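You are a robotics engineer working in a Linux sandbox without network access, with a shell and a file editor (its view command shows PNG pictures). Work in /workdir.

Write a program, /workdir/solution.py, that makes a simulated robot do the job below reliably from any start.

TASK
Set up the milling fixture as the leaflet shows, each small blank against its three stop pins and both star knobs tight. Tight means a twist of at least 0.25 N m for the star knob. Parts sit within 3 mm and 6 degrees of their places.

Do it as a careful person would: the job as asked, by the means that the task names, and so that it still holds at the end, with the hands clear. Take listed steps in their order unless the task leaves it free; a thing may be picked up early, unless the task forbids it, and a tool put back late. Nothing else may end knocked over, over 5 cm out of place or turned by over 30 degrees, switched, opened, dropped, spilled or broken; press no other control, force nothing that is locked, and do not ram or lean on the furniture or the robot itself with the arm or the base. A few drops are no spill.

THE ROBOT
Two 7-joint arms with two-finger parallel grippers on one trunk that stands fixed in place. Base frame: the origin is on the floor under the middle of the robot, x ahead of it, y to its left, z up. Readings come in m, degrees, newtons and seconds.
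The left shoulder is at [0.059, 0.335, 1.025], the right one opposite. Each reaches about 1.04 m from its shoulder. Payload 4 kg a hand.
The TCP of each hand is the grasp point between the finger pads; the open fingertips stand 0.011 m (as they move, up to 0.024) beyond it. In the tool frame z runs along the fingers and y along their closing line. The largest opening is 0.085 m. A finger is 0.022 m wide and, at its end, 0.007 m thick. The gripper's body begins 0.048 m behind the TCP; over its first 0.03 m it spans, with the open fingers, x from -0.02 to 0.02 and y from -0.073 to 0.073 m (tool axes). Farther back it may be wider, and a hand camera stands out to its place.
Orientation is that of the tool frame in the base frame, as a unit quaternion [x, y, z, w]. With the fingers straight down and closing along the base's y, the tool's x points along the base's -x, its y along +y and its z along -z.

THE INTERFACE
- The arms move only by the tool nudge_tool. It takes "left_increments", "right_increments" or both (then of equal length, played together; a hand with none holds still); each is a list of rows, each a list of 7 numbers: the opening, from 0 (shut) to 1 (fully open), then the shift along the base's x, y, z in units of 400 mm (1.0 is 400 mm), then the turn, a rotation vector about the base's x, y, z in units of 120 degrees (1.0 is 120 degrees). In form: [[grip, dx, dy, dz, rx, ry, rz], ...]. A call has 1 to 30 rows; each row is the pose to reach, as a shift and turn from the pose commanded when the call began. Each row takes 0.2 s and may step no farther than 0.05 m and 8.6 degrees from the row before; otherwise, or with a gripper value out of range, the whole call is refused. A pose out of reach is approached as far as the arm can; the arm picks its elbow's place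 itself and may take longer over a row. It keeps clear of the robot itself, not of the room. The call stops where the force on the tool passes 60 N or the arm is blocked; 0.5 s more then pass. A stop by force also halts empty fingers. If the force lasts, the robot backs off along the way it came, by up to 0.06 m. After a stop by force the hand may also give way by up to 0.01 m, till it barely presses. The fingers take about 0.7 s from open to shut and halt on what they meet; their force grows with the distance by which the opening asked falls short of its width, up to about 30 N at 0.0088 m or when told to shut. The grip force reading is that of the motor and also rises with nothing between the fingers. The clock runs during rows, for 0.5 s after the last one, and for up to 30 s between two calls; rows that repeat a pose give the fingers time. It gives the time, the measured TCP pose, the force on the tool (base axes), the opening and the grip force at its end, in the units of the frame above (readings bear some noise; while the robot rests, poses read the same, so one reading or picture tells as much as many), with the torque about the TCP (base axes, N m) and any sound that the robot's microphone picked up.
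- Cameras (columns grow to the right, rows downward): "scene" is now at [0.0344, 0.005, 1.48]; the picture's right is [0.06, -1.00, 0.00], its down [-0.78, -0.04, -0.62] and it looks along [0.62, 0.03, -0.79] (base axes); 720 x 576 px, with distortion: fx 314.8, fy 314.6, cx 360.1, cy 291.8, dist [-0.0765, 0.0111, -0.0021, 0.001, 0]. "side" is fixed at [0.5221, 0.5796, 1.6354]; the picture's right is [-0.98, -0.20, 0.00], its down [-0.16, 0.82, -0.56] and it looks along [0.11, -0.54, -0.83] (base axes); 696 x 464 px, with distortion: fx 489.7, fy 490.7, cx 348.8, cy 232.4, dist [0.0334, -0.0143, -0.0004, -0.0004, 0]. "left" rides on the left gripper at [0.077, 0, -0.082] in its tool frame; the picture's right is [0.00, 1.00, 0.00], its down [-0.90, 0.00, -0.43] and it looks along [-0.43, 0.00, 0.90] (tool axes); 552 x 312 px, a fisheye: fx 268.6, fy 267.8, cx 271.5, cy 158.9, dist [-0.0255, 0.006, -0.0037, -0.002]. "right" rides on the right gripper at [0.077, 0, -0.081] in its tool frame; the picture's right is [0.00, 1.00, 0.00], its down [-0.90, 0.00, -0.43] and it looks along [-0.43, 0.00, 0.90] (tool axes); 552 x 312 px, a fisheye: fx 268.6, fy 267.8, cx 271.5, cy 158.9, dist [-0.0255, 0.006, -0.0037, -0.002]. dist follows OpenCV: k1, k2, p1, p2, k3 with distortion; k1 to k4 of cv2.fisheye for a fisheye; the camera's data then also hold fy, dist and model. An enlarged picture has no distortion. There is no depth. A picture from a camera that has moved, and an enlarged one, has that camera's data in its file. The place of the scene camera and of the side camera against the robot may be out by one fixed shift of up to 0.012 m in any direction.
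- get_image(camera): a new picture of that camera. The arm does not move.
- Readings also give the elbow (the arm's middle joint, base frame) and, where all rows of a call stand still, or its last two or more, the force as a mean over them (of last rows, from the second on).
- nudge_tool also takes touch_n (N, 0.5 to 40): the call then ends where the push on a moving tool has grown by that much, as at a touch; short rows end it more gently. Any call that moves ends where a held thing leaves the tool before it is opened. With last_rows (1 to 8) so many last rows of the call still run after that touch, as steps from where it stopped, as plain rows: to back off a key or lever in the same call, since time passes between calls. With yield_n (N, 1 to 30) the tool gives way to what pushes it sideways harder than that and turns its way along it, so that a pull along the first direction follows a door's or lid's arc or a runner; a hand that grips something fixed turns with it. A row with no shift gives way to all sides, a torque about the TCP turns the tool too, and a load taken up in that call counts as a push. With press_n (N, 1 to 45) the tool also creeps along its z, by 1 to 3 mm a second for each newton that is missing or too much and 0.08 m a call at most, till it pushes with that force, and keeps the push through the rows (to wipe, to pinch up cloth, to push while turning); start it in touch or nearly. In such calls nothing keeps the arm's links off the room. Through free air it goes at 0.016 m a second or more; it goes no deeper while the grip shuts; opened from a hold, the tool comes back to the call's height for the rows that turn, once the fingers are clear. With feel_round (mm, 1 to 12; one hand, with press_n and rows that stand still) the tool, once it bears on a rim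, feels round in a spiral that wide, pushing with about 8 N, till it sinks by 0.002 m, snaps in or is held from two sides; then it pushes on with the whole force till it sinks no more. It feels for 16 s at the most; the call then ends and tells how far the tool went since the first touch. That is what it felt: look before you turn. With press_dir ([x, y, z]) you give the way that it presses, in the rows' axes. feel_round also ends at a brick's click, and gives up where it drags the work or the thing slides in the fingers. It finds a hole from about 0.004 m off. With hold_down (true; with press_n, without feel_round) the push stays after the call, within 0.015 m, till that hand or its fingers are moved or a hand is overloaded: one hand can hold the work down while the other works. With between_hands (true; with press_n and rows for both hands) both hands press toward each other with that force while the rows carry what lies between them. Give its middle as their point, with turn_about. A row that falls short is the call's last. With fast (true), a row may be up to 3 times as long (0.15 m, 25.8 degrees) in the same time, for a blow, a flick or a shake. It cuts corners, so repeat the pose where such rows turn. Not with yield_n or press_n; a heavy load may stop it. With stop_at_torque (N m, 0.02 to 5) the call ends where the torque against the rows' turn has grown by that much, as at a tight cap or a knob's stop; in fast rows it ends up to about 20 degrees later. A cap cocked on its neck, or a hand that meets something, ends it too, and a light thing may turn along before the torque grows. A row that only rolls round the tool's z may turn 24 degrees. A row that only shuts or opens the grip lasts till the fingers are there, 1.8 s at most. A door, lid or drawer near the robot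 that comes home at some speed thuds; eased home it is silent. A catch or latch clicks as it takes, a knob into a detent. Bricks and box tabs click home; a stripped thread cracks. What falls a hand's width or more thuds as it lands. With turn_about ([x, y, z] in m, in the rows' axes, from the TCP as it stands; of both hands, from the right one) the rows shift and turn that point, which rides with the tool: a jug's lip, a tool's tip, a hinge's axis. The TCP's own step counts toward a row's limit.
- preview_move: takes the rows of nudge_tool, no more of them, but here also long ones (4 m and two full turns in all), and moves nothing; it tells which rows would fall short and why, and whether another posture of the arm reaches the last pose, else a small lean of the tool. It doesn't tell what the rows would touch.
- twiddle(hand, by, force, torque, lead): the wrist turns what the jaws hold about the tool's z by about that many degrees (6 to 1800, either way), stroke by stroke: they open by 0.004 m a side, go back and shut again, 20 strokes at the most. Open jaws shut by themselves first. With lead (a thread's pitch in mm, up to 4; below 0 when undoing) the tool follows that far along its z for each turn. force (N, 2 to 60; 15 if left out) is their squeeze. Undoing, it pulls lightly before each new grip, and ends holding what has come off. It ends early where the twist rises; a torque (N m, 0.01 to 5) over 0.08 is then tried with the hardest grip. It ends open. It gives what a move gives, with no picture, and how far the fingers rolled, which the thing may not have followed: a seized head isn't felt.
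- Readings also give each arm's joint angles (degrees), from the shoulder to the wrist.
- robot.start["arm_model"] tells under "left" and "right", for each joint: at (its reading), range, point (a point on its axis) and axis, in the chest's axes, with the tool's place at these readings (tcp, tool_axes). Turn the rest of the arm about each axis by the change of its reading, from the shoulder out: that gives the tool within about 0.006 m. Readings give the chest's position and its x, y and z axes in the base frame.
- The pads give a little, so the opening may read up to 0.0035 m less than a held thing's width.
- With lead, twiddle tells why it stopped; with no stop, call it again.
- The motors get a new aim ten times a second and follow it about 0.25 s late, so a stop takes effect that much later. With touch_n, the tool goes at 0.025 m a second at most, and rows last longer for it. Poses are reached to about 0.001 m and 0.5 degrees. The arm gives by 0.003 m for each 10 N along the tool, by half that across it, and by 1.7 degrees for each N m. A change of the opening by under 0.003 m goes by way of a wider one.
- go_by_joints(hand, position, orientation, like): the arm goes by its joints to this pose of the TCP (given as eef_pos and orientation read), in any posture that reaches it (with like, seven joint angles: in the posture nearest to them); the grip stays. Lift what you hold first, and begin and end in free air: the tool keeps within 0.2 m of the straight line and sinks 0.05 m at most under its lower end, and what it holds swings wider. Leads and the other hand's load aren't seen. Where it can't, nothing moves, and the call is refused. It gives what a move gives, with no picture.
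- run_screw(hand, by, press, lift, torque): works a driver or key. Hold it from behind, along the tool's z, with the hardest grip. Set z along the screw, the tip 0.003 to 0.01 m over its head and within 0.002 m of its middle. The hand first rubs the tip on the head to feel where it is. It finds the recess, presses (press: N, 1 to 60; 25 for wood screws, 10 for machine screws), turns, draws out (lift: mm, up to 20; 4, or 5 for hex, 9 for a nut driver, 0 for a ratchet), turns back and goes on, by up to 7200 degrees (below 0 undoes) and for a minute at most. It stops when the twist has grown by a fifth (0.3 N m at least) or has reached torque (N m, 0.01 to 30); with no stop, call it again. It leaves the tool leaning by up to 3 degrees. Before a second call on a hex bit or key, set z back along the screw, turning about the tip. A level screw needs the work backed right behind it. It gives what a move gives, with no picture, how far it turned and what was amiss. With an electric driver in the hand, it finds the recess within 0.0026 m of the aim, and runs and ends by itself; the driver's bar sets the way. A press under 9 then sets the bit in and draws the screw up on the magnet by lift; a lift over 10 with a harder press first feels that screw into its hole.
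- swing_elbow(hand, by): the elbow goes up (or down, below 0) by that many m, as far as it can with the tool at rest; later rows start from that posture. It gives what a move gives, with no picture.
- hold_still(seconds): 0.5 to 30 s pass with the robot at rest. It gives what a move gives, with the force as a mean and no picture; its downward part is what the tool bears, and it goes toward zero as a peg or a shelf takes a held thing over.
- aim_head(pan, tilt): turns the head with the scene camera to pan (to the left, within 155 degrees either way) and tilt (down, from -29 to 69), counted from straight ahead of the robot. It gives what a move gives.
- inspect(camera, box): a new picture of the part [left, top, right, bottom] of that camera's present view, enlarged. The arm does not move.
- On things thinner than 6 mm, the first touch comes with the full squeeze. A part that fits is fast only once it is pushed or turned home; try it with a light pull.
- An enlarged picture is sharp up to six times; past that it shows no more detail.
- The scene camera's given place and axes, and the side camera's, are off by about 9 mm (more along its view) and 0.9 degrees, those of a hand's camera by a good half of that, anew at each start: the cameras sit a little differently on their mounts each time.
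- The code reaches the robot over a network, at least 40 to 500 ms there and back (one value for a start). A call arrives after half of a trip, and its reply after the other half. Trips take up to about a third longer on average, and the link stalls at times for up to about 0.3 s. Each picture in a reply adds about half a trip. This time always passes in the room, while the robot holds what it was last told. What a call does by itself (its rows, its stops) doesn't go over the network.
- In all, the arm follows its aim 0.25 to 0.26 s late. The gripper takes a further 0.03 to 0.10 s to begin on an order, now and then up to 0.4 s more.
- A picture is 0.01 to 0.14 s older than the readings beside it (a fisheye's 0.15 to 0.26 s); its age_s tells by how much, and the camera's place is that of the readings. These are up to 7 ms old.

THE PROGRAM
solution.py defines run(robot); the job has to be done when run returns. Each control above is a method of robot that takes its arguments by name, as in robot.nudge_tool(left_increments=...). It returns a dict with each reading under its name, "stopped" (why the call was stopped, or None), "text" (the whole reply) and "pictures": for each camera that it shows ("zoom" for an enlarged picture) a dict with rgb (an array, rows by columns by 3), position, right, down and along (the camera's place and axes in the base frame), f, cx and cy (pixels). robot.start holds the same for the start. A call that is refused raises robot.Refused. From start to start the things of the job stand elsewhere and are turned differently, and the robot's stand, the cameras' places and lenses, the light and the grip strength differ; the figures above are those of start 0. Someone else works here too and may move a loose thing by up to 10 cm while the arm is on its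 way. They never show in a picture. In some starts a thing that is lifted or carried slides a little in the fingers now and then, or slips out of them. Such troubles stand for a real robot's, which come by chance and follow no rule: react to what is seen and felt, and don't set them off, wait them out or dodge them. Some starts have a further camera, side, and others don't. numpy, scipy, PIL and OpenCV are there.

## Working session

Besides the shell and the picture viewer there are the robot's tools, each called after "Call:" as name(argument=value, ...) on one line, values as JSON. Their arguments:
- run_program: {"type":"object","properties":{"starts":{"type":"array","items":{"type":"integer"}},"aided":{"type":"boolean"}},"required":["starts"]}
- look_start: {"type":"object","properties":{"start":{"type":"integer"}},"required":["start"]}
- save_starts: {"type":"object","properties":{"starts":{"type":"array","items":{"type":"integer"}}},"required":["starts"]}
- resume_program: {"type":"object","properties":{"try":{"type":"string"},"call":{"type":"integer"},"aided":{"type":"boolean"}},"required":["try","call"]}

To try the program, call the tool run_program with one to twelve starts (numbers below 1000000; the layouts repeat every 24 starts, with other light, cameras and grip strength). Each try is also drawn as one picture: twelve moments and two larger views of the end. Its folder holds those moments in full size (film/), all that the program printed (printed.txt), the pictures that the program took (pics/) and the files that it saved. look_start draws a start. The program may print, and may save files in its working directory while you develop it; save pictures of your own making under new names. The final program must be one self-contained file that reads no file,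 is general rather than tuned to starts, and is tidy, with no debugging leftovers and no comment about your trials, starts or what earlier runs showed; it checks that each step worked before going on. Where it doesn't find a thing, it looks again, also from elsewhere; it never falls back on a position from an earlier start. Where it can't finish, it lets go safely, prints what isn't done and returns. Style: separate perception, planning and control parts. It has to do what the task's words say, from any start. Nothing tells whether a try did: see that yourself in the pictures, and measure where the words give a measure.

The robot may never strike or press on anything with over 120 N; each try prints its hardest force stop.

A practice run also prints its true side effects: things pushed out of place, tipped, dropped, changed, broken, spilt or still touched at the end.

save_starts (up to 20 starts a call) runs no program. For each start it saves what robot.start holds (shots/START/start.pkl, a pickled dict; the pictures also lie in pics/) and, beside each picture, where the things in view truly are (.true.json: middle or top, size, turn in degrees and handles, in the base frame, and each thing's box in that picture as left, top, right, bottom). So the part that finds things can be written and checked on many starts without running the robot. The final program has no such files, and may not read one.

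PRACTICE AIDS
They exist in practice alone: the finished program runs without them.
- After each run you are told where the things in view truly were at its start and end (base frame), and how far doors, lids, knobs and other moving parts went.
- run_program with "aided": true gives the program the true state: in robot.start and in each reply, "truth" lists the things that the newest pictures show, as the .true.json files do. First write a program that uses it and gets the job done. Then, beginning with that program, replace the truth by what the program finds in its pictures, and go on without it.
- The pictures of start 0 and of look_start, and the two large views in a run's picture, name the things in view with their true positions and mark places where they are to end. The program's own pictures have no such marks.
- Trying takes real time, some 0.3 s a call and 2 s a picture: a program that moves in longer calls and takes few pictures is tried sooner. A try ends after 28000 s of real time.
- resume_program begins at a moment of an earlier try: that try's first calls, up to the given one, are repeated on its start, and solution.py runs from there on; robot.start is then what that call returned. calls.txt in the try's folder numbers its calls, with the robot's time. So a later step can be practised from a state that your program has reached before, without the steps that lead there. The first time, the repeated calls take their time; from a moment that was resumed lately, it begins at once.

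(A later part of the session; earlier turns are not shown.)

Call:
run_program(starts=[0], aided=true)

```text
start 0: the program ran to its end; ended at 8 s after 11 calls; force stops 0; side effects: none; picture: runs/002_start0/film.png
truly, at the start (base frame, m): rest button middle [0.57, 0.342, 0.759], turned -76.0 degrees; rest button middle [0.581, 0.297, 0.759], turned -76.0 degrees; rest button middle [0.592, 0.253, 0.759], turned -76.0 degrees; rest button middle [0.614, 0.353, 0.759], turned -76.0 degrees; rest button middle [0.625, 0.308, 0.759], turned -76.0 degrees; rest button middle [0.636, 0.264, 0.759], turned -76.0 degrees; stop pin middle [0.548, -0.147, 0.767], turned -81.0 degrees; stop pin middle [0.555, -0.193, 0.767], turned -81.0 degrees; stop pin middle [0.563, -0.238, 0.767], turned -81.0 degrees; stop pin middle [0.594, -0.14, 0.767], turned -81.0 degrees; stop pin middle [0.601, -0.185, 0.767], turned -81.0 degrees; stop pin middle [0.608, -0.231, 0.767], turned -81.0 degrees; small blank middle [0.802, 0.229, 0.75], turned -87.0 degrees; bridge clamp middle [0.843, 0.314, 0.747], turned 28.0 degrees; thick washer middle [0.569, 0.07, 0.754], turned -105.0 degrees; small blank middle [0.742, -0.128, 0.75], turned -92.0 degrees
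truly, at the end (base frame, m): rest button middle [0.57, 0.342, 0.759], turned -76.0 degrees; rest button middle [0.581, 0.297, 0.759], turned -76.0 degrees; rest button middle [0.592, 0.253, 0.759], turned -76.0 degrees; rest button middle [0.614, 0.353, 0.759], turned -76.0 degrees; rest button middle [0.625, 0.308, 0.759], turned -76.0 degrees; rest button middle [0.636, 0.264, 0.759], turned -76.0 degrees; stop pin middle [0.548, -0.147, 0.767], turned -81.0 degrees; stop pin middle [0.555, -0.193, 0.767], turned -81.0 degrees; stop pin middle [0.563, -0.238, 0.767], turned -81.0 degrees; stop pin middle [0.594, -0.14, 0.767], turned -81.0 degrees; stop pin middle [0.601, -0.185, 0.767], turned -81.0 degrees; stop pin middle [0.608, -0.231, 0.767], turned -81.0 degrees; small blank middle [0.802, 0.229, 0.75], turned -87.0 degrees; bridge clamp middle [0.843, 0.314, 0.747], turned 28.0 degrees; thick washer middle [0.569, 0.07, 0.754], turned -105.0 degrees; small blank middle [0.742, -0.128, 0.75], turned -92.0 degrees
 'along': array([ 6.234e-01,  5.000e-04, -7.820e-01]), 'f': 660.3, 'cx': 262.1, 'cy': 284.7, 'age_s': 0.219, 'rgb': (552, 552, 3)}
dict_keys(['stopped', 'text', '2.46 times; it has an f, cx and cy of its own', 'truth', 'pictures'])
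[{'name': 'rest button', 'centre': [0.57, 0.342, 0.759], 'size': [0.016, 0.016, 0.023], 'yaw': -76.0, 'tilt': 0, 'foot_top_z': [0.747, 0.77]}, {'name': 'rest button', 'centre': [0.581, 0.297, 0.759], 'size': [0.016, 0.016, 0.023], 'yaw': -76.0, 'tilt': 0, 'foot_top_z': [0.747, 0.77]}, {'name': 'rest button', 'centre': [0.592, 0.253, 0.759], 'size': [0.016, 0.016, 0.023], 'yaw': -76.0, 'tilt': 0, 'foot_top_z': [0.747, 0.77]}, {'name': 'rest button', 'centre': [0.614, 0.353, 0.759], 'size': [0.016, 0.016, 0.023], 'yaw': -76.0, 'tilt': 0, 'foot_top_z': [0.747, 0.77]}, {'name': 'rest button', 'centre': [0.625, 0.308, 0.759], 'size': [0.016, 0.016, 0.023], 'yaw': -76.0, 'tilt': 0, 'foot_top_z': [0.747, 0.77]}, {'name': 'rest button', 'centre': [0.636, 0.264, 0.759], 'size': [0.016, 0.016, 0.023], 'yaw': -76.0, 'tilt': 0, 'foot_top_z': [0.747, 0.77]}, {'name': 'stop pin', 'centre': [0.548, -0.147, 0.767], 'size': [0.012, 0.012, 0.04], 'yaw': -81.0, 'tilt': 0, 'foot_top_z': [0.747, 0.787]}, {'name': 'stop pin', 'centre': [0.555, -0.193, 0.767], 'size': [0.012, 0.012, 0.04], 'yaw': -81.0, 'tilt': 0, 'foot_top_z': [0.747, 0.787]}, {'name': 'stop pin', 'centre': [0.563, -0.238, 0.767], 'size': [0.012, 0.012, 0.04], 'yaw': -81.0, 'tilt': 0, 'foot_top_z': [0.747, 0.787]}, {'name': 'stop pin', 'centre': [0.594, -0.14, 0.767], 'size': [0.012, 0.012, 0.04], 'yaw': -81.0, 'tilt': 0, 'foot_top_z': [0.747, 0.787]}, {'name': 'stop pin', 'centre': [0.601, -0.185, 0.767], 'size': [0.012, 0.012, 0.04], 'yaw': -81.0, 'tilt': 0, 'foot_top_z': [0.747, 0.787]}, {'name': 'stop pin', 'centre': [0.608, -0.231, 0.767], 'size': [0.012, 0.012, 0.04], 'yaw': -81.0, 'tilt': 0, 'foot_top_z': [0.747, 0.787]}, {'name': 'small blank', 'centre': [0.802, 0.229, 0.75], 'size': [0.044, 0.1, 0.02], 'yaw': -87.0,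 'tilt': 0, 'foot_top_z': [0.74, 0.76]}, {'name': 'bridge clamp', 'centre': [0.843, 0.314, 0.747], 'size': [0.112, 0.024, 0.014], 'yaw': 28.0, 'tilt': 0, 'foot_top_z': [0.74, 0.754]}, {'name': 'thick washer', 'centre': [0.569, 0.07, 0.754], 'size': [0.026, 0.026, 0.005], 'yaw': -105.0, 'tilt': 0, 'foot_top_z': [0.752, 0.757]}, {'name': 'small blank', 'centre': [0.742, -0.128, 0.75], 'size': [0.044, 0.1, 0.02], 'yaw': -92.0, 'tilt': 0, 'foot_top_z': [0.74, 0.76]}]
```

```bash
cd /workdir; ls -R runs/002_start0; cat runs/002_start0/printed.txt | cut -c1-600; cat runs/002_start0/calls.txt | cut -c1-300
```

```text
runs/002_start0:
calls.txt
film
film.png
pics
printed.txt
solution.py

runs/002_start0/film:
00_0s.png
01_0s.png
02_0s.png
03_6s.png
04_6s.png
05_6s.png
06_6s.png
07_6s.png
08_6s.png
09_8s.png
10_8s.png
11_8s.png

runs/002_start0/pics:
000_left.json
000_left.png
000_right.json
000_right.png
000_scene.json
000_scene.png
000_side.json
000_side.png
002_zoom.json
002_zoom.png
005_right.json
005_right.png
006_zoom.json
006_zoom.png
007_zoom.json
007_zoom.png
008_zoom.json
008_zoom.png
010_right.json
010_right.png
011_zoom.json
011_zoom.png
012_zoom.json
012_zoom.png
t: 2.0
left_eef_pos: [0.4791, 0.2564, 1.0313]
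left_orientation: [0.0, 1.0, 0.0, 0.0]
left_force: [0.3, 0.0, 0.5]
left_mean force: [0.24, 0.13, -0.39]
left_wrist_torque: [0.04, 0.04, -0.02]
left_gripper_width: 0.0853
left_gripper_force: 0.0
left_joint angles: [-8.1, 19.0, -24.8, 88.2, 8.1, 74.6, 162.3]
left_elbow: [0.1905, 0.3562, 1.4244]
right_eef_pos: [0.4391, -0.2997, 1.0697]
right_orientation: [0.0, 1.0, 0.001, 0.001]
right_force: [0.3, 0.2, -0.8]
right_mean force: [0.0, -0.46, -0.08]
right_wrist_torque: [0.01, 0.01, 0.03]
right_gripper_width: 0.0851
right_gripper_force: 0.0
right_joint angles: [-24.5, 12.7, -36.1, 90.3, 7.5, 79.3, 167.6]
right_elbow: [0.1408, -0.3734, 1.4365]
right joints allow a turn about the tool's z of: [350.0, -10.0]
chest position: [-0.0001, 0.0003, 1.025]
chest axes: [[1.0, 0.0, 0.0], [0.0, 1.0, 0.0], [0.0, 0.0, 1.0]]
head pan, tilt: [3.2, 51.8]
[]
4.61 times; it has an f, cx and cy of its own {'position': array([0.0344, 0.005 , 1.48  ]), 'right': array([ 0.0555, -0.9985,  0.    ]), 'down': array([-0.7849, -0.0436, -0.6181]), 'along': array([ 0.6172,  0.0343, -0.7861]), 'f': 1452.6, 'cx': 217.7, 'cy': 864.3, 'age_s': 0.032, 'rgb': (579, 720, 3)}
t: 5.6
left_eef_pos: [0.479, 0.2565, 1.0313]
left_orientation: [0.0, 1.0, 0.0, 0.0]
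left_force: [-0.1, 0.3, -0.2]
left_mean force: [0.08, -0.12, -0.12]
left_wrist_torque: [-0.01, 0.01, 0.01]
left_gripper_width: 0.0853
left_gripper_force: 0.1
left_joint angles: [-8.1, 19.0, -24.8, 88.2, 8.1, 74.6, 162.4]
left_elbow: [0.1905, 0.3562, 1.4244]
right_eef_pos: [0.7404, 0.0005, 0.9808]
right_orientation: [0.001, 0.992, 0.001, 0.129]
right_force: [0.4, 0.4, 1.0]
right_mean force: [-0.13, 0.1, -0.15]
right_wrist_torque: [-0.04, 0.02, -0.02]
right_gripper_width: 0.0851
right_gripper_force: 0.0
right_joint angles: [26.6, 65.9, -25.9, 10.7, 31.8, 91.6, 149.6]
right_elbow: [0.4062, -0.1631, 1.1986]
right joints allow a turn about the tool's z of: [320.0, -20.0]
chest position: [-0.0001, 0.0003, 1.025]
chest axes: [[1.0, 0.0, 0.0], [0.0, 1.0, 0.0], [0.0, 0.0, 1.0]]
head pan, tilt: [3.2, 51.8]
[]
1.10 times; it has an f, cx and cy of its own {'position': array([6.4560e-01, 1.0000e-04, 1.0402e+00]), 'right': array([-3.0e-04,  1.0e+00,  1.3e-03]), 'down': array([ 7.626e-01, -6.000e-04,  6.469e-01]), 'along': array([ 0.6469,  0.0011, -0.7626]), 'f': 294.3, 'cx': 265.1, 'cy': 375.0, 'age_s': 0.225, 'rgb': (552, 552, 3)}
1.11 times; it has an f, cx and cy of its own {'position': array([6.4560e-01, 1.0000e-04, 1.0402e+00]), 'right': array([-3.0e-04,  1.0e+00,  1.3e-03]), 'down': array([ 7.626e-01, -6.000e-04,  6.469e-01]), 'along': array([ 0.6469,  0.0011, -0.7626]), 'f': 298.7, 'cx': 265.1, 'cy': 185.8, 'age_s': 0.231, 'rgb': (552, 552, 3)}
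2.46 times; it has an f, cx and cy of its own {'position': array([6.4560e-01, 1.0000e-04, 1.0402e+00]), 'right': array([-4.0e-04,  1.0e+00,  1.3e-03]), 'down': array([ 7.626e-01, -5.000e-04,  6.469e-01]), 'along': array([ 0.6469,  0.0012, -0.7626]), 'f': 660.3, 'cx': 262.1, 'cy': 284.7, 'age_s': 0.227, 'rgb': (552, 552, 3)}
t: 7.2
left_eef_pos: [0.479, 0.2566, 1.0313]
left_orientation: [0.0, 1.0, 0.0, 0.0]
left_force: [0.4, 0.6, -0.7]
left_wrist_torque: [-0.02, 0.01, -0.03]
left_gripper_width: 0.0853
left_gripper_force: 0.0
left_joint angles: [-8.1, 19.0, -24.8, 88.3, 8.1, 74.6, 162.4]
left_elbow: [0.1905, 0.3562, 1.4244]
right_eef_pos: [0.7367, 0.0045, 0.9696]
right_orientation: [-0.001, 0.993, 0.0, 0.114]
right_force: [-0.1, -0.8, 0.4]
right_wrist_torque: [0.02, -0.03, -0.02]
right_gripper_width: 0.0851
right_gripper_force: 0.0
right_joint angles: [28.3, 69.8, -25.6, 2.7, 31.6, 96.2, 151.9]
right_elbow: [0.4104, -0.1471, 1.173]
right hand out of reach, approached as far as the arm can: row 1 (row 1: joint 4 at its end (1 is at the shoulder); short by 0.017 m and 3.0 degrees)
right joints allow a turn about the tool's z of: [320.0, -20.0]
chest position: [-0.0001, 0.0003, 1.025]
chest axes: [[1.0, 0.0, 0.0], [0.0, 1.0, 0.0], [0.0, 0.0, 1.0]]
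head pan, tilt: [3.2, 51.8]
[]
1.10 times; it has an f, cx and cy of its own {'position': array([0.6439, 0.004 , 1.0324]), 'right': array([-1.5e-03,  1.0e+00, -2.0e-04]), 'down': array([0.7813, 0.0012, 0.6243]), 'along': array([ 6.243e-01,  7.000e-04, -7.813e-01]), 'f': 294.3, 'cx': 265.1, 'cy': 282.3, 'age_s': 0.206, 'rgb': (552, 552, 3)}
2.46 times; it has an f, cx and cy of its own {'position': array([0.6438, 0.0043, 1.0317]), 'right': array([-1.9e-03,  1.0e+00, -8.0e-04]), 'down': array([0.782 , 0.002 , 0.6234]), 'along': array([ 6.234e-01,  5.000e-04, -7.820e-01]), 'f': 660.3, 'cx': 262.1, 'cy': 284.7, 'age_s': 0.219, 'rgb': (552, 552, 3)}
dict_keys(['stopped', 'text', '2.46 times; it has an f, cx and cy of its own', 'truth', 'pictures'])
[{'name': 'rest button', 'centre': [0.57, 0.342, 0.759], 'size': [0.016, 0.016, 0.023], 'yaw': -76.0, 'tilt': 0, 'foot_top_z': [0.747, 0.77]}, {'name': 'rest button', 'centre': [0.581, 0.297, 0.759], 'size': [0.016, 0.016, 0.023], 'yaw': -76.0, 'tilt': 0, 'foot_top_z': [0.747, 0.77]}, {'name': 'rest button', 'centre': [0.592, 0.253, 0.759], 'size': [0.016, 0.016, 0.023], 'yaw': -76.0, 'tilt': 0, 'foot_top_z': [0.747, 0.77]}, {'name': 'rest button', 'centre': [0.614, 0.353, 0.759], 'size': [0.016, 0.016, 0.023], 'yaw': -76.0, 'tilt': 0, 'foot_top_z': [0.747, 0.77]}, {'name': 'rest button', 'cen
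1 2.0 s nudge_tool
2 2.1 s inspect
3 5.6 s nudge_tool
4 5.7 s get_image
5 5.8 s inspect
6 6.0 s inspect
7 6.1 s inspect
8 7.2 s nudge_tool
9 7.3 s get_image
10 7.4 s inspect
11 7.6 s inspect
```

View /workdir/runs/002_start0/film.png

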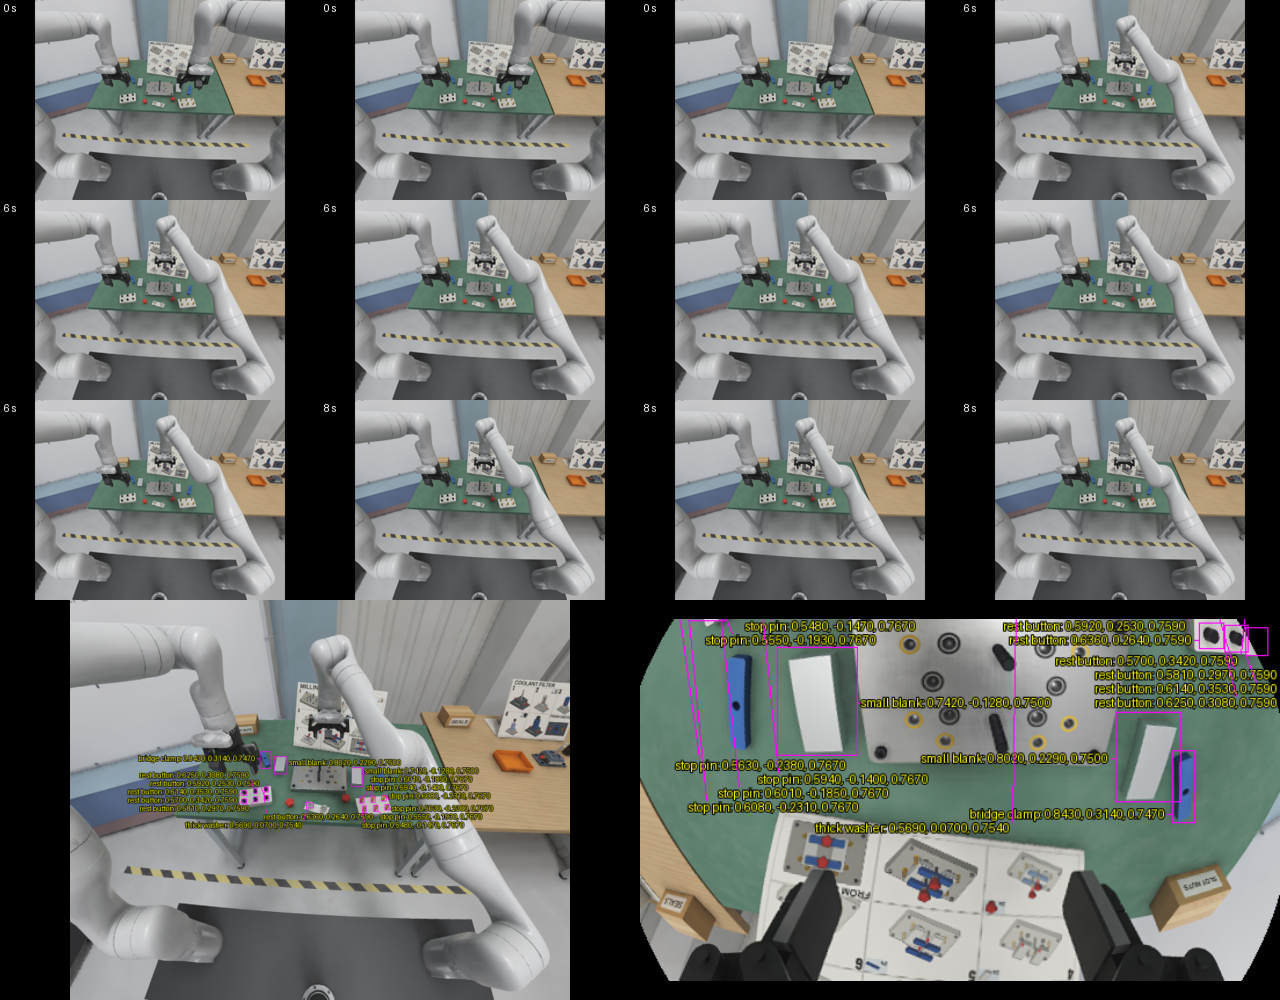

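View /workdir/runs/002_start0/pics/002_zoom.png

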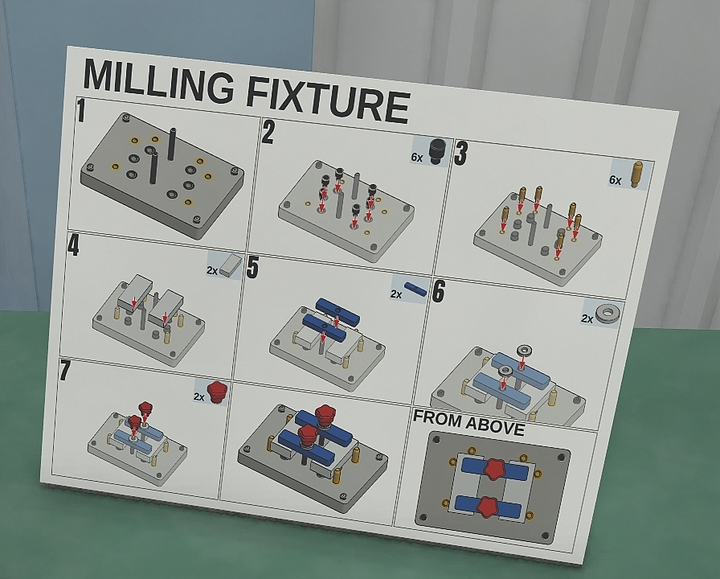

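View /workdir/runs/002_start0/pics/012_zoom.png

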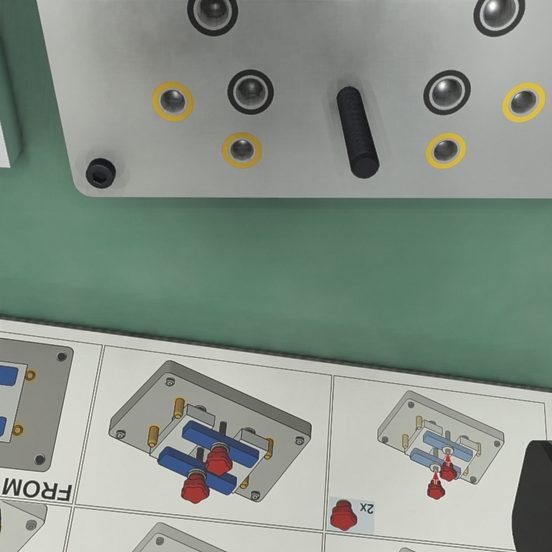

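```bash
mkdir -p /workdir/dev; cd /workdir; cat > dev/base.py <<'E'
import numpy as np, pickle, cv2
from scipy.spatial.transform import Rotation as R
def orient(az,tilt):
    """fingers lean by tilt toward azimuth az; camera on the far side"""
    return R.from_euler('z',az,degrees=True)*R.from_euler('y',-tilt,degrees=True)*R.from_quat([1,0,0,0])
class Bot:
    def __init__(s,robot):
        s.robot=robot; s.r=robot.start; s.log=[]; s.g={'left':1.0,'right':1.0}
    def pose(s,h): return np.array(s.r[h+'_eef_pos']),R.from_quat(s.r[h+'_orientation'])
    def move(s,h,p=None,rot=None,g=None,step=0.04,hold=1,say=False,**kw):
        p0,R0=s.pose(h)
        if g is not None: s.g[h]=g
        rv=np.zeros(3) if rot is None else (rot*R0.inv()).as_rotvec(degrees=True)
        d=np.zeros(3) if p is None else np.array(p)-p0
        n=int(max(np.linalg.norm(d)/step,np.linalg.norm(rv)/8))+1
        rows=[[s.g[h],*(d*(i+1)/n/0.4),*(rv*(i+1)/n/120)] for i in range(n)]
        rows+= [rows[-1]]*hold
        s.r=s.robot.nudge_tool(**{h+'_increments':[list(map(float,x)) for x in rows]},**kw)
        p1,R1=s.pose(h)
        extra=[l for l in s.r['text'].split('\n') if not l.startswith(('left_','right_','chest','head','t:')) and 'joints allow' not in l]
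        print(h,'t',s.r['t'],'p',p1,'err',np.round((p1-p0-d)*1000,1),None if rot is None else np.round((R1*rot.inv()).as_rotvec(degrees=True),2),'q',s.r[h+'_joint angles'],'F',s.r.get(h+'_mean force',s.r[h+'_force']),'w',s.r[h+'_gripper_width'],s.r[h+'_gripper_force'],s.r['stopped'],extra)
    def snap(s,h,box=None,tag=''):
        r=s.robot.get_image(camera=h) if box is None else s.robot.inspect(camera=h,box=box)
        pic=list(r['pictures'].values())[0]
        s.log.append(dict(tag=tag,cam=h,pic=pic,read={k:v for k,v in s.r.items() if k not in('pictures',)},truth=r.get('truth')))
        return pic
    def save(s): pickle.dump(s.log,open('log.pkl','wb'))
CAM=np.array([0.077,0,-0.0815]); ALONG=np.array([-0.43,0,0.903])
def viewpose(target,az,tilt,dist):
    o=orient(az,tilt)
    return np.array(target)-o.apply(CAM+ALONG*dist),o
E
cat > /tmp/a.py <<'E'
import pickle, numpy as np, cv2
from PIL import Image
tiles=[]
for s in range(12):
    d=pickle.load(open(f'shots/{s}/start.pkl','rb')); p=d['pictures']['scene']
    xs=np.arange(1.0,0.45,-0.002); ys=np.arange(0.5,-0.5,-0.002)
    X,Y=np.meshgrid(xs,ys,indexing='ij'); P=np.stack([X,Y,0*X+0.76],-1)-p['position']
    M=np.stack([p['right'],p['down'],p['along']]); Q=P@M.T
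    uv,_=cv2.projectPoints(Q.reshape(-1,3),np.zeros(3),np.zeros(3),np.array([[p['f'],0,p['cx']],[0,p['fy'],p['cy']],[0,0,1]]),p['dist'])
    uv=uv.reshape(*X.shape,2).astype('f4')
    t=cv2.remap(p['rgb'],uv[...,0],uv[...,1],cv2.INTER_CUBIC)
    for x in (0.6,0.7,0.8,0.9): cv2.line(t,(0,int((1-x)*500)),(20,int((1-x)*500)),(255,255,0),1)
    for y in (0.335,-0.335): cv2.circle(t,(int((0.5-y)*500),int((1-0.06)*500)),int(0.72*500),(255,0,255),1)
    tiles.append(t); print(s,d['chest position'],d['arm_model']['left']['point'][1],d['left_eef_pos'],d['right_eef_pos'],list(d['pictures']),d['head pan, tilt'],p['f'],d['pictures']['left']['f'],d['pictures']['left']['rgb'].shape,d['pictures']['left'].get('model'))
Image.fromarray(np.vstack([np.hstack(tiles[i*3:i*3+3]) for i in range(4)])).save('/tmp/m0.png')
E
python3 /tmp/a.py
cat dev/base.py > solution.py; cat >> solution.py <<'E'
def run(robot):
    b=Bot(robot)
    b.move('left',[0.45,0.36,1.0],orient(90,0)); b.move('left',[0.45,0.36,1.0],orient(0,20))
    b.move('right',[0.45,-0.36,1.0],orient(90,0)); b.move('right',[0.45,-0.36,1.0],orient(0,20))
    b.snap('scene',[200,150,520,350],'scene')
    b.snap('left',None); b.snap('right',None)
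    b.save()
E
```

```text
0 [-0.0001, 0.0003, 1.025] [0.0592, 0.3353, 0.0] [0.479, 0.2565, 1.0313] [0.4402, -0.1335, 1.072] ['scene', 'right', 'left', 'side'] [3.2, 51.8] 314.8 268.6 (312, 552, 3) fisheye
1 [-0.0002, -0.0001, 1.0247] [0.0573, 0.3347, 0.0] [0.4674, 0.2769, 1.056] [0.4427, -0.124, 1.0565] ['scene', 'right', 'left', 'side'] [14.3, 54.9] 389.1 268.6 (312, 552, 3) fisheye
2 [-0.0001, 0.0001, 1.0248] [0.0567, 0.3342, 0.0] [0.4575, 0.2932, 1.1169] [0.5243, -0.1433, 1.0265] ['scene', 'right', 'left', 'side'] [10.7, 49.5] 342.5 268.6 (312, 552, 3) fisheye
3 [0.0001, -0.0001, 1.0248] [0.0563, 0.3339, 0.0] [0.4549, 0.2975, 1.0522] [0.5057, -0.1991, 1.0419] ['scene', 'right', 'left', 'side'] [2.9, 50.9] 320.6 268.6 (312, 552, 3) fisheye
4 [-0.0001, 0.0001, 1.0248] [0.0602, 0.3354, 0.0] [0.4077, 0.2124, 1.1167] [0.4454, -0.1141, 1.0778] ['scene', 'right', 'left', 'side'] [0.3, 48.9] 331.1 268.6 (312, 552, 3) fisheye
5 [-0.0001, -0.0, 1.0248] [0.0603, 0.3354, 0.0] [0.4186, 0.19, 1.1133] [0.4438, -0.1202, 1.111] ['scene', 'right', 'left', 'side'] [2.9, 48.5] 331.8 268.6 (312, 552, 3) fisheye
6 [0.0001, 0.0001, 1.0248] [0.0601, 0.3354, 0.0] [0.4154, 0.197, 1.0761] [0.4428, -0.1236, 1.053] ['scene', 'right', 'left', 'side'] [-1.2, 48.1] 353.5 268.6 (312, 552, 3) fisheye
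7 [0.0, -0.0001, 1.0249] [0.0602, 0.3354, 0.0] [0.4192, 0.1889, 1.1032] [0.5121, -0.1816, 1.0205] ['scene', 'right', 'left', 'side'] [-2.0, 48.5] 370.2 268.6 (312, 552, 3) fisheye
8 [0.0, -0.0, 1.0249] [0.0564, 0.334, 0.0] [0.4589, 0.2913, 1.0385] [0.4481, -0.1037, 1.1053] ['scene', 'right', 'left', 'side'] [6.7, 49.8] 346.5 268.6 (312, 552, 3) fisheye
9 [0.0, 0.0001, 1.0247] [0.058, 0.335, 0.0] [0.4704, 0.2724, 1.0174] [0.4355, -0.1473, 1.0861] ['scene', 'right', 'left', 'side'] [8.7, 55.9] 401.9 268.6 (312, 552, 3) fisheye
10 [0.0, -0.0, 1.0247] [0.058, 0.335, 0.0] [0.4695, 0.2737, 1.0156] [0.4299, -0.1628, 1.0899] ['scene', 'right', 'left', 'side'] [-2.2, 45.9] 346.3 268.6 (312, 552, 3) fisheye
11 [0.0, -0.0001, 1.0246] [0.064, 0.3264, 0.0] [0.4582, 0.2928, 1.0518] [0.4484, -0.1013, 1.1063] ['scene', 'right', 'left', 'side'] [0.9, 48.6] 340.6 268.6 (312, 552, 3) fisheye
```

View /tmp/m0.png

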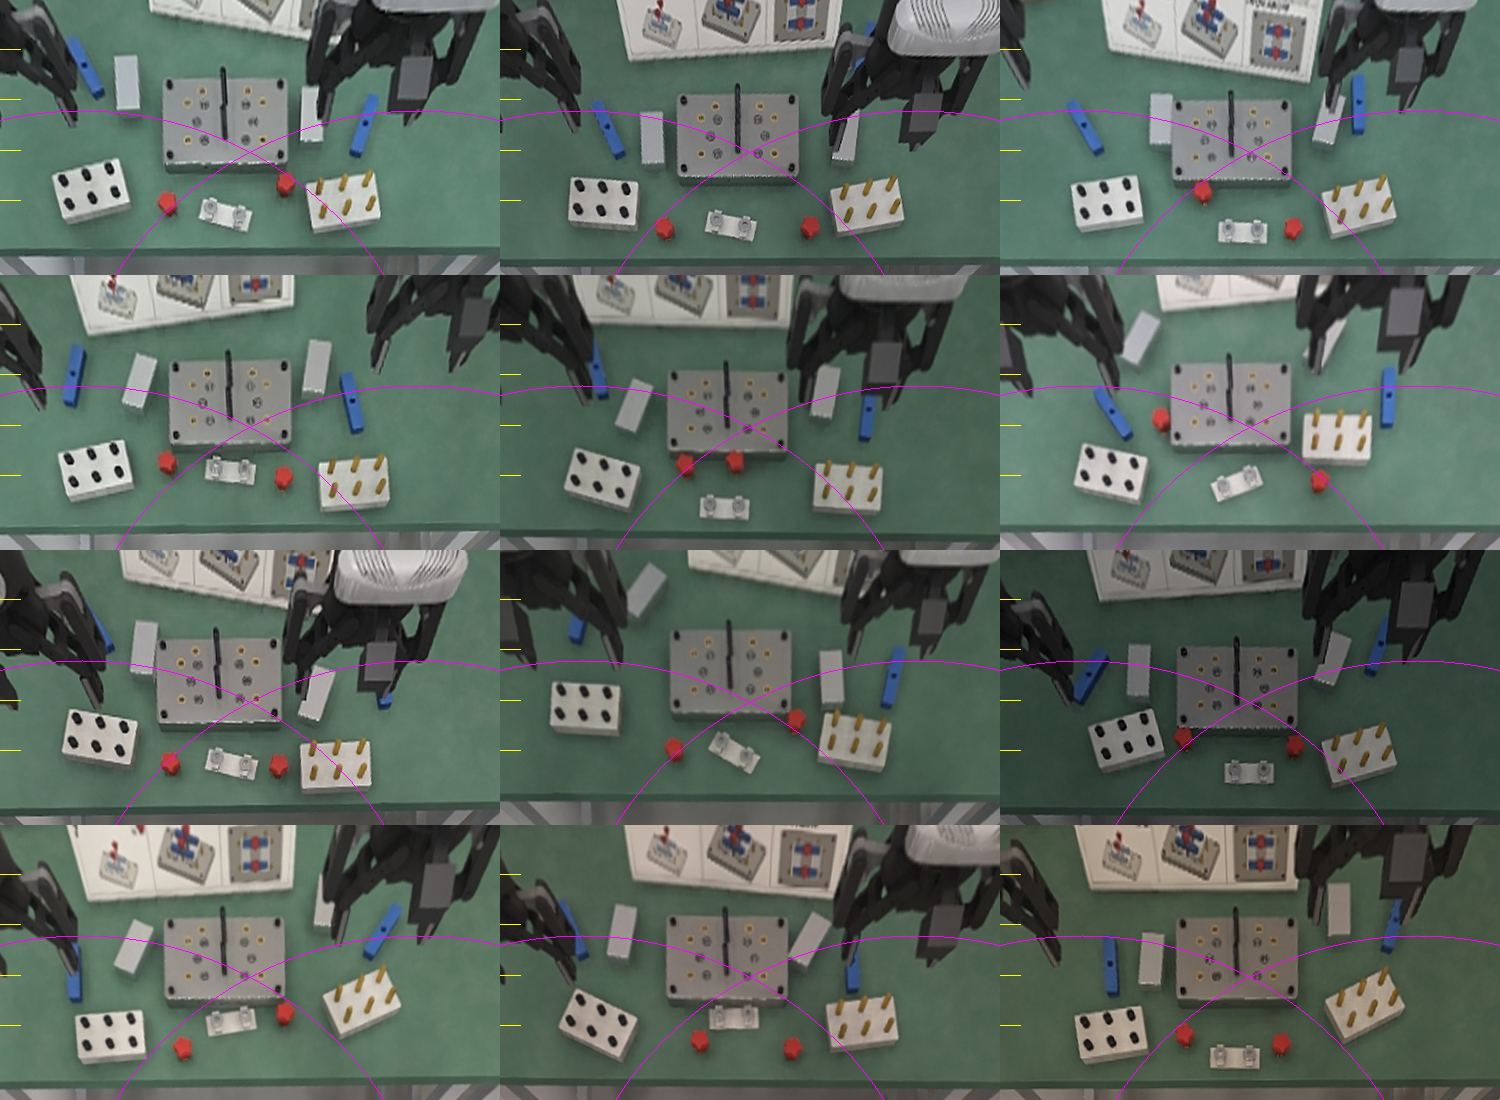

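```bash
cd /workdir; cat dev/base.py > solution.py; cat >> solution.py <<'E'
def run(robot):
    b=Bot(robot)
    b.move('left',[0.48,0.34,1.0],orient(-90,0)); b.move('left',[0.55,0.36,1.0],orient(0,20))
    b.move('right',[0.48,-0.3,1.0],orient(90,0)); b.move('right',[0.55,-0.33,1.0],orient(0,20))
    b.snap('scene',[200,150,520,350],'scene')
    b.snap('left',None); b.snap('right',None)
    full=[126,9,426,309]; mid=[196,79,356,239]
    P=[0.745,0.05,0.76]
    for h,s in (('left',-1),('right',1)):
        for az,tilt,d in ((20,30,0.26),(60,30,0.24),(-20,35,0.24),(20,50,0.25),(20,25,0.21)):
            b.move(h,*viewpose(P,s*az,tilt,d+0.02),hold=2); b.snap(h,full,'plate')
        if h=='left':
            T=[([0.603,0.303,0.77],'buttons'),([0.565,0.04,0.755],'washers'),([0.595,0.165,0.76],'knob'),([0.802,0.229,0.76],'blank'),([0.843,0.314,0.75],'clamp')]
        else:
            T=[([0.578,-0.189,0.77],'pins')]
        for t,n in T:
            b.move(h,*viewpose(t,0,25,0.22),hold=2); b.snap(h,mid,n)
            b.move(h,*viewpose(t,0,55 if t[0]>0.7 else -15,0.22),hold=2); b.snap(h,mid,n)
            b.move(h,*viewpose(t,0,25,0.22))
        b.move(h,[0.55,-s*0.36,1.0],orient(0,20))
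    b.snap('scene',[300,260,420,330],'scene')
    b.snap('side',[320,220,436,320],'side')
    b.snap('scene',[380,165,450,225],'leaf')
    b.snap('scene',[360,125,430,185],'leaf')
    b.save()
E
```

```text
(no output)
```

Call:
run_program(starts=[0], aided=true)

```text
start 0: the program ran to its end; ended at 85 s after 63 calls; force stops 0; side effects: none; picture: runs/003_start0/film.png
truly, at the start (base frame, m): rest button middle [0.57, 0.342, 0.759], turned -76.0 degrees; rest button middle [0.581, 0.297, 0.759], turned -76.0 degrees; rest button middle [0.592, 0.253, 0.759], turned -76.0 degrees; rest button middle [0.614, 0.353, 0.759], turned -76.0 degrees; rest button middle [0.625, 0.308, 0.759], turned -76.0 degrees; rest button middle [0.636, 0.264, 0.759], turned -76.0 degrees; stop pin middle [0.548, -0.147, 0.767], turned -81.0 degrees; stop pin middle [0.555, -0.193, 0.767], turned -81.0 degrees; stop pin middle [0.563, -0.238, 0.767], turned -81.0 degrees; stop pin middle [0.594, -0.14, 0.767], turned -81.0 degrees; stop pin middle [0.601, -0.185, 0.767], turned -81.0 degrees; stop pin middle [0.608, -0.231, 0.767], turned -81.0 degrees; small blank middle [0.802, 0.229, 0.75], turned -87.0 degrees; bridge clamp middle [0.843, 0.314, 0.747], turned 28.0 degrees; thick washer middle [0.569, 0.07, 0.754], turned -105.0 degrees; small blank middle [0.742, -0.128, 0.75], turned -92.0 degrees
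truly, at the end (base frame, m): rest button middle [0.57, 0.342, 0.759], turned -76.0 degrees; rest button middle [0.581, 0.297, 0.759], turned -76.0 degrees; rest button middle [0.592, 0.253, 0.759], turned -76.0 degrees; rest button middle [0.614, 0.353, 0.759], turned -76.0 degrees; rest button middle [0.625, 0.308, 0.759], turned -76.0 degrees; rest button middle [0.636, 0.264, 0.759], turned -76.0 degrees; stop pin middle [0.548, -0.147, 0.767], turned -81.0 degrees; stop pin middle [0.555, -0.193, 0.767], turned -81.0 degrees; stop pin middle [0.563, -0.238, 0.767], turned -81.0 degrees; stop pin middle [0.594, -0.14, 0.767], turned -81.0 degrees; stop pin middle [0.601, -0.185, 0.767], turned -81.0 degrees; stop pin middle [0.608, -0.231, 0.767], turned -81.0 degrees; small blank middle [0.802, 0.229, 0.75], turned -87.0 degrees; bridge clamp middle [0.843, 0.314, 0.747], turned 28.0 degrees; thick washer middle [0.569, 0.07, 0.754], turned -105.0 degrees; small blank middle [0.742, -0.128, 0.75], turned -92.0 degrees
]
left t 51.8 p [0.7163 0.229  0.8425] err [0.2 0.  0.9] [-0.26  0.23 -0.  ] q [34.5, 49.7, 30.4, 113.8, 5.0, -32.1, -30.7] F [-0.26, -0.01, 0.29] w 0.0853 0.1 None []
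left t 53.9 p [0.768  0.2297 0.8726] err [-0.4  0.7 -1. ] [ 0.27 -0.18 -0.17] q [8.3, 47.9, -3.0, 71.7, 11.2, 36.0, -17.3] F [-0.2, -0.2, 0.2] w 0.0853 0.1 None []
left t 55.5 p [0.8086 0.3147 0.8634] err [-0.8  0.7 -0.2] [-0.02 -0.18  0.11] q [-1.8, 53.0, -6.9, 63.0, 9.5, 39.4, -7.3] F [0.28, -0.09, -0.16] w 0.0853 0.0 None []
left t 57.8 p [0.758  0.3131 0.8323] err [ 0.9 -0.9  0.7] [-0.06 -0.03  0.36] q [10.9, 49.9, 13.1, 107.4, 6.7, -31.8, -15.5] F [-0.45, 0.25, 0.57] w 0.0853 0.1 None []
left t 60.0 p [0.8092 0.3139 0.8628] err [-0.2 -0.1 -0.8] [-0.29  0.04 -0.3 ] q [-2.0, 53.2, -7.2, 62.5, 9.1, 39.8, -6.4] F [-0.3, -0.4, 0.6] w 0.0853 0.0 None []
left t 62.4 p [0.5506 0.3603 1.0003] err [0.6 0.3 0.3] [ 0.   -0.28  0.  ] q [-14.0, 14.9, -11.7, 102.2, 2.9, 43.0, 1.4] F [0.4, -0.3, 0.5] w 0.0853 0.0 None []
right t 65.4 p [0.7001 0.0335 0.929 ] err [ 0.3 -0.1 -1.1] [-0.09 -0.15  0.  ] q [31.9, 44.7, -0.3, 69.1, 10.5, 37.1, -18.8] F [0.39, 0.51, -0.09] w 0.0851 0.1 None []
right t 67.5 p [0.7213 0.0095 0.911 ] err [-0.4 -0.2  0.9] [-0.15 -0.05 -0.06] q [6.6, 54.3, -30.5, 59.6, 8.2, 46.0, 35.2] F [0.14, -0.36, 0.14] w 0.0851 0.0 None []
right t 70.8 p [0.6893 0.0702 0.9057] err [ 0.1 -0.1  0.2] [ 0.31 -0.16  0.18] q [55.5, 58.3, 28.9, 51.8, 7.7, 56.2, -66.4] F [0.04, 0.06, -0.09] w 0.0851 0.0 None []
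right t 73.2 p [0.6521 0.0164 0.8943] err [0.3 0.3 0. ] [-0.02 -0.07 -0.32] q [58.5, 43.7, 34.9, 105.0, 27.6, -13.4, -52.2] F [-0.32, -0.06, 0.25] w 0.0851 0.0 None []
right t 75.4 p [0.7134 0.0381 0.8832] err [-0.1 -0.4 -0.4] [-0.28  0.07  0.36] q [26.7, 52.6, -10.4, 60.1, 18.6, 44.5, -21.6] F [0.2, -0.15, 0.0] w 0.0851 0.1 None []
right t 78.1 p [ 0.5439 -0.1882  0.8835] err [-0.5  0.8 -0.1] [ 0.3   0.18 -0.29] q [25.7, 25.1, 5.5, 115.0, 21.0, 17.7, -40.3] F [-0.12, -0.53, 0.0] w 0.0851 0.1 None []
right t 80.6 p [ 0.6258 -0.1896  0.8793] err [ 0.5 -0.6  0.7] [ 0.24 -0.07  0.08] q [8.9, 57.9, -9.5, 45.8, 4.0, 91.1, -15.4] F [0.07, 0.12, 0.62] w 0.0851 0.1 None []
right t 82.8 p [ 0.5442 -0.1879  0.8836] err [-0.2  1.1 -0. ] [ 0.05 -0.07 -0.22] q [22.9, 25.2, 1.5, 114.9, 27.9, 18.4, -46.8] F [0.1, 0.2, 0.5] w 0.0851 0.0 None []
right t 84.8 p [ 0.5499 -0.3614  1.0005] err [-0.1 -1.4  0.5] [-0.36 -0.28  0.05] q [-17.3, 15.2, -16.1, 102.1, 5.3, 43.1, -0.5] F [0.5, 0.0, 0.3] w 0.0851 0.0 None []
```

```bash
cd /workdir; ls runs/003_start0 ; grep -v "None \[\]" runs/003_start0/printed.txt | cut -c1-400; cat > dev/mont.py <<'E'
import sys,numpy as np
from PIL import Image
def mont(ims,out,cols=4,size=None):
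    ims=[Image.fromarray(i) if isinstance(i,np.ndarray) else Image.open(i).convert('RGB') for i in ims]
    if size: ims=[i.resize((size,int(i.height*size/i.width)),Image.LANCZOS) for i in ims]
    w=max(i.width for i in ims); h=max(i.height for i in ims); cols=min(cols,len(ims))
    W=Image.new('RGB',(w*cols,h*((len(ims)+cols-1)//cols)))
    for k,i in enumerate(ims): W.paste(i,(k%cols*w,k//cols*h))
    W.save(out)
if __name__=='__main__': mont(sys.argv[4:],sys.argv[1],int(sys.argv[2]),int(sys.argv[3]))
E
python3 - <<'E'
import pickle,sys; sys.path.insert(0,'dev')
from mont import mont
L=pickle.load(open('runs/003_start0/log.pkl','rb'))
print([(i,l['tag']) for i,l in enumerate(L)])
mont([l['pic']['rgb'] for l in L if l['tag']=='plate'][:6],'/tmp/m0.png',3,500)
mont([l['pic']['rgb'] for l in L if l['tag'] in('buttons','washers','knob','blank','clamp','pins')],'/tmp/m1.png',4,460)
E
```

```text
calls.txt
film
film.png
log.pkl
pics
printed.txt
solution.py
[(0, 'scene'), (1, ''), (2, ''), (3, 'plate'), (4, 'plate'), (5, 'plate'), (6, 'plate'), (7, 'plate'), (8, 'buttons'), (9, 'buttons'), (10, 'washers'), (11, 'washers'), (12, 'knob'), (13, 'knob'), (14, 'blank'), (15, 'blank'), (16, 'clamp'), (17, 'clamp'), (18, 'plate'), (19, 'plate'), (20, 'plate'), (21, 'plate'), (22, 'plate'), (23, 'pins'), (24, 'pins'), (25, 'scene'), (26, 'side'), (27, 'leaf'), (28, 'leaf')]
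```

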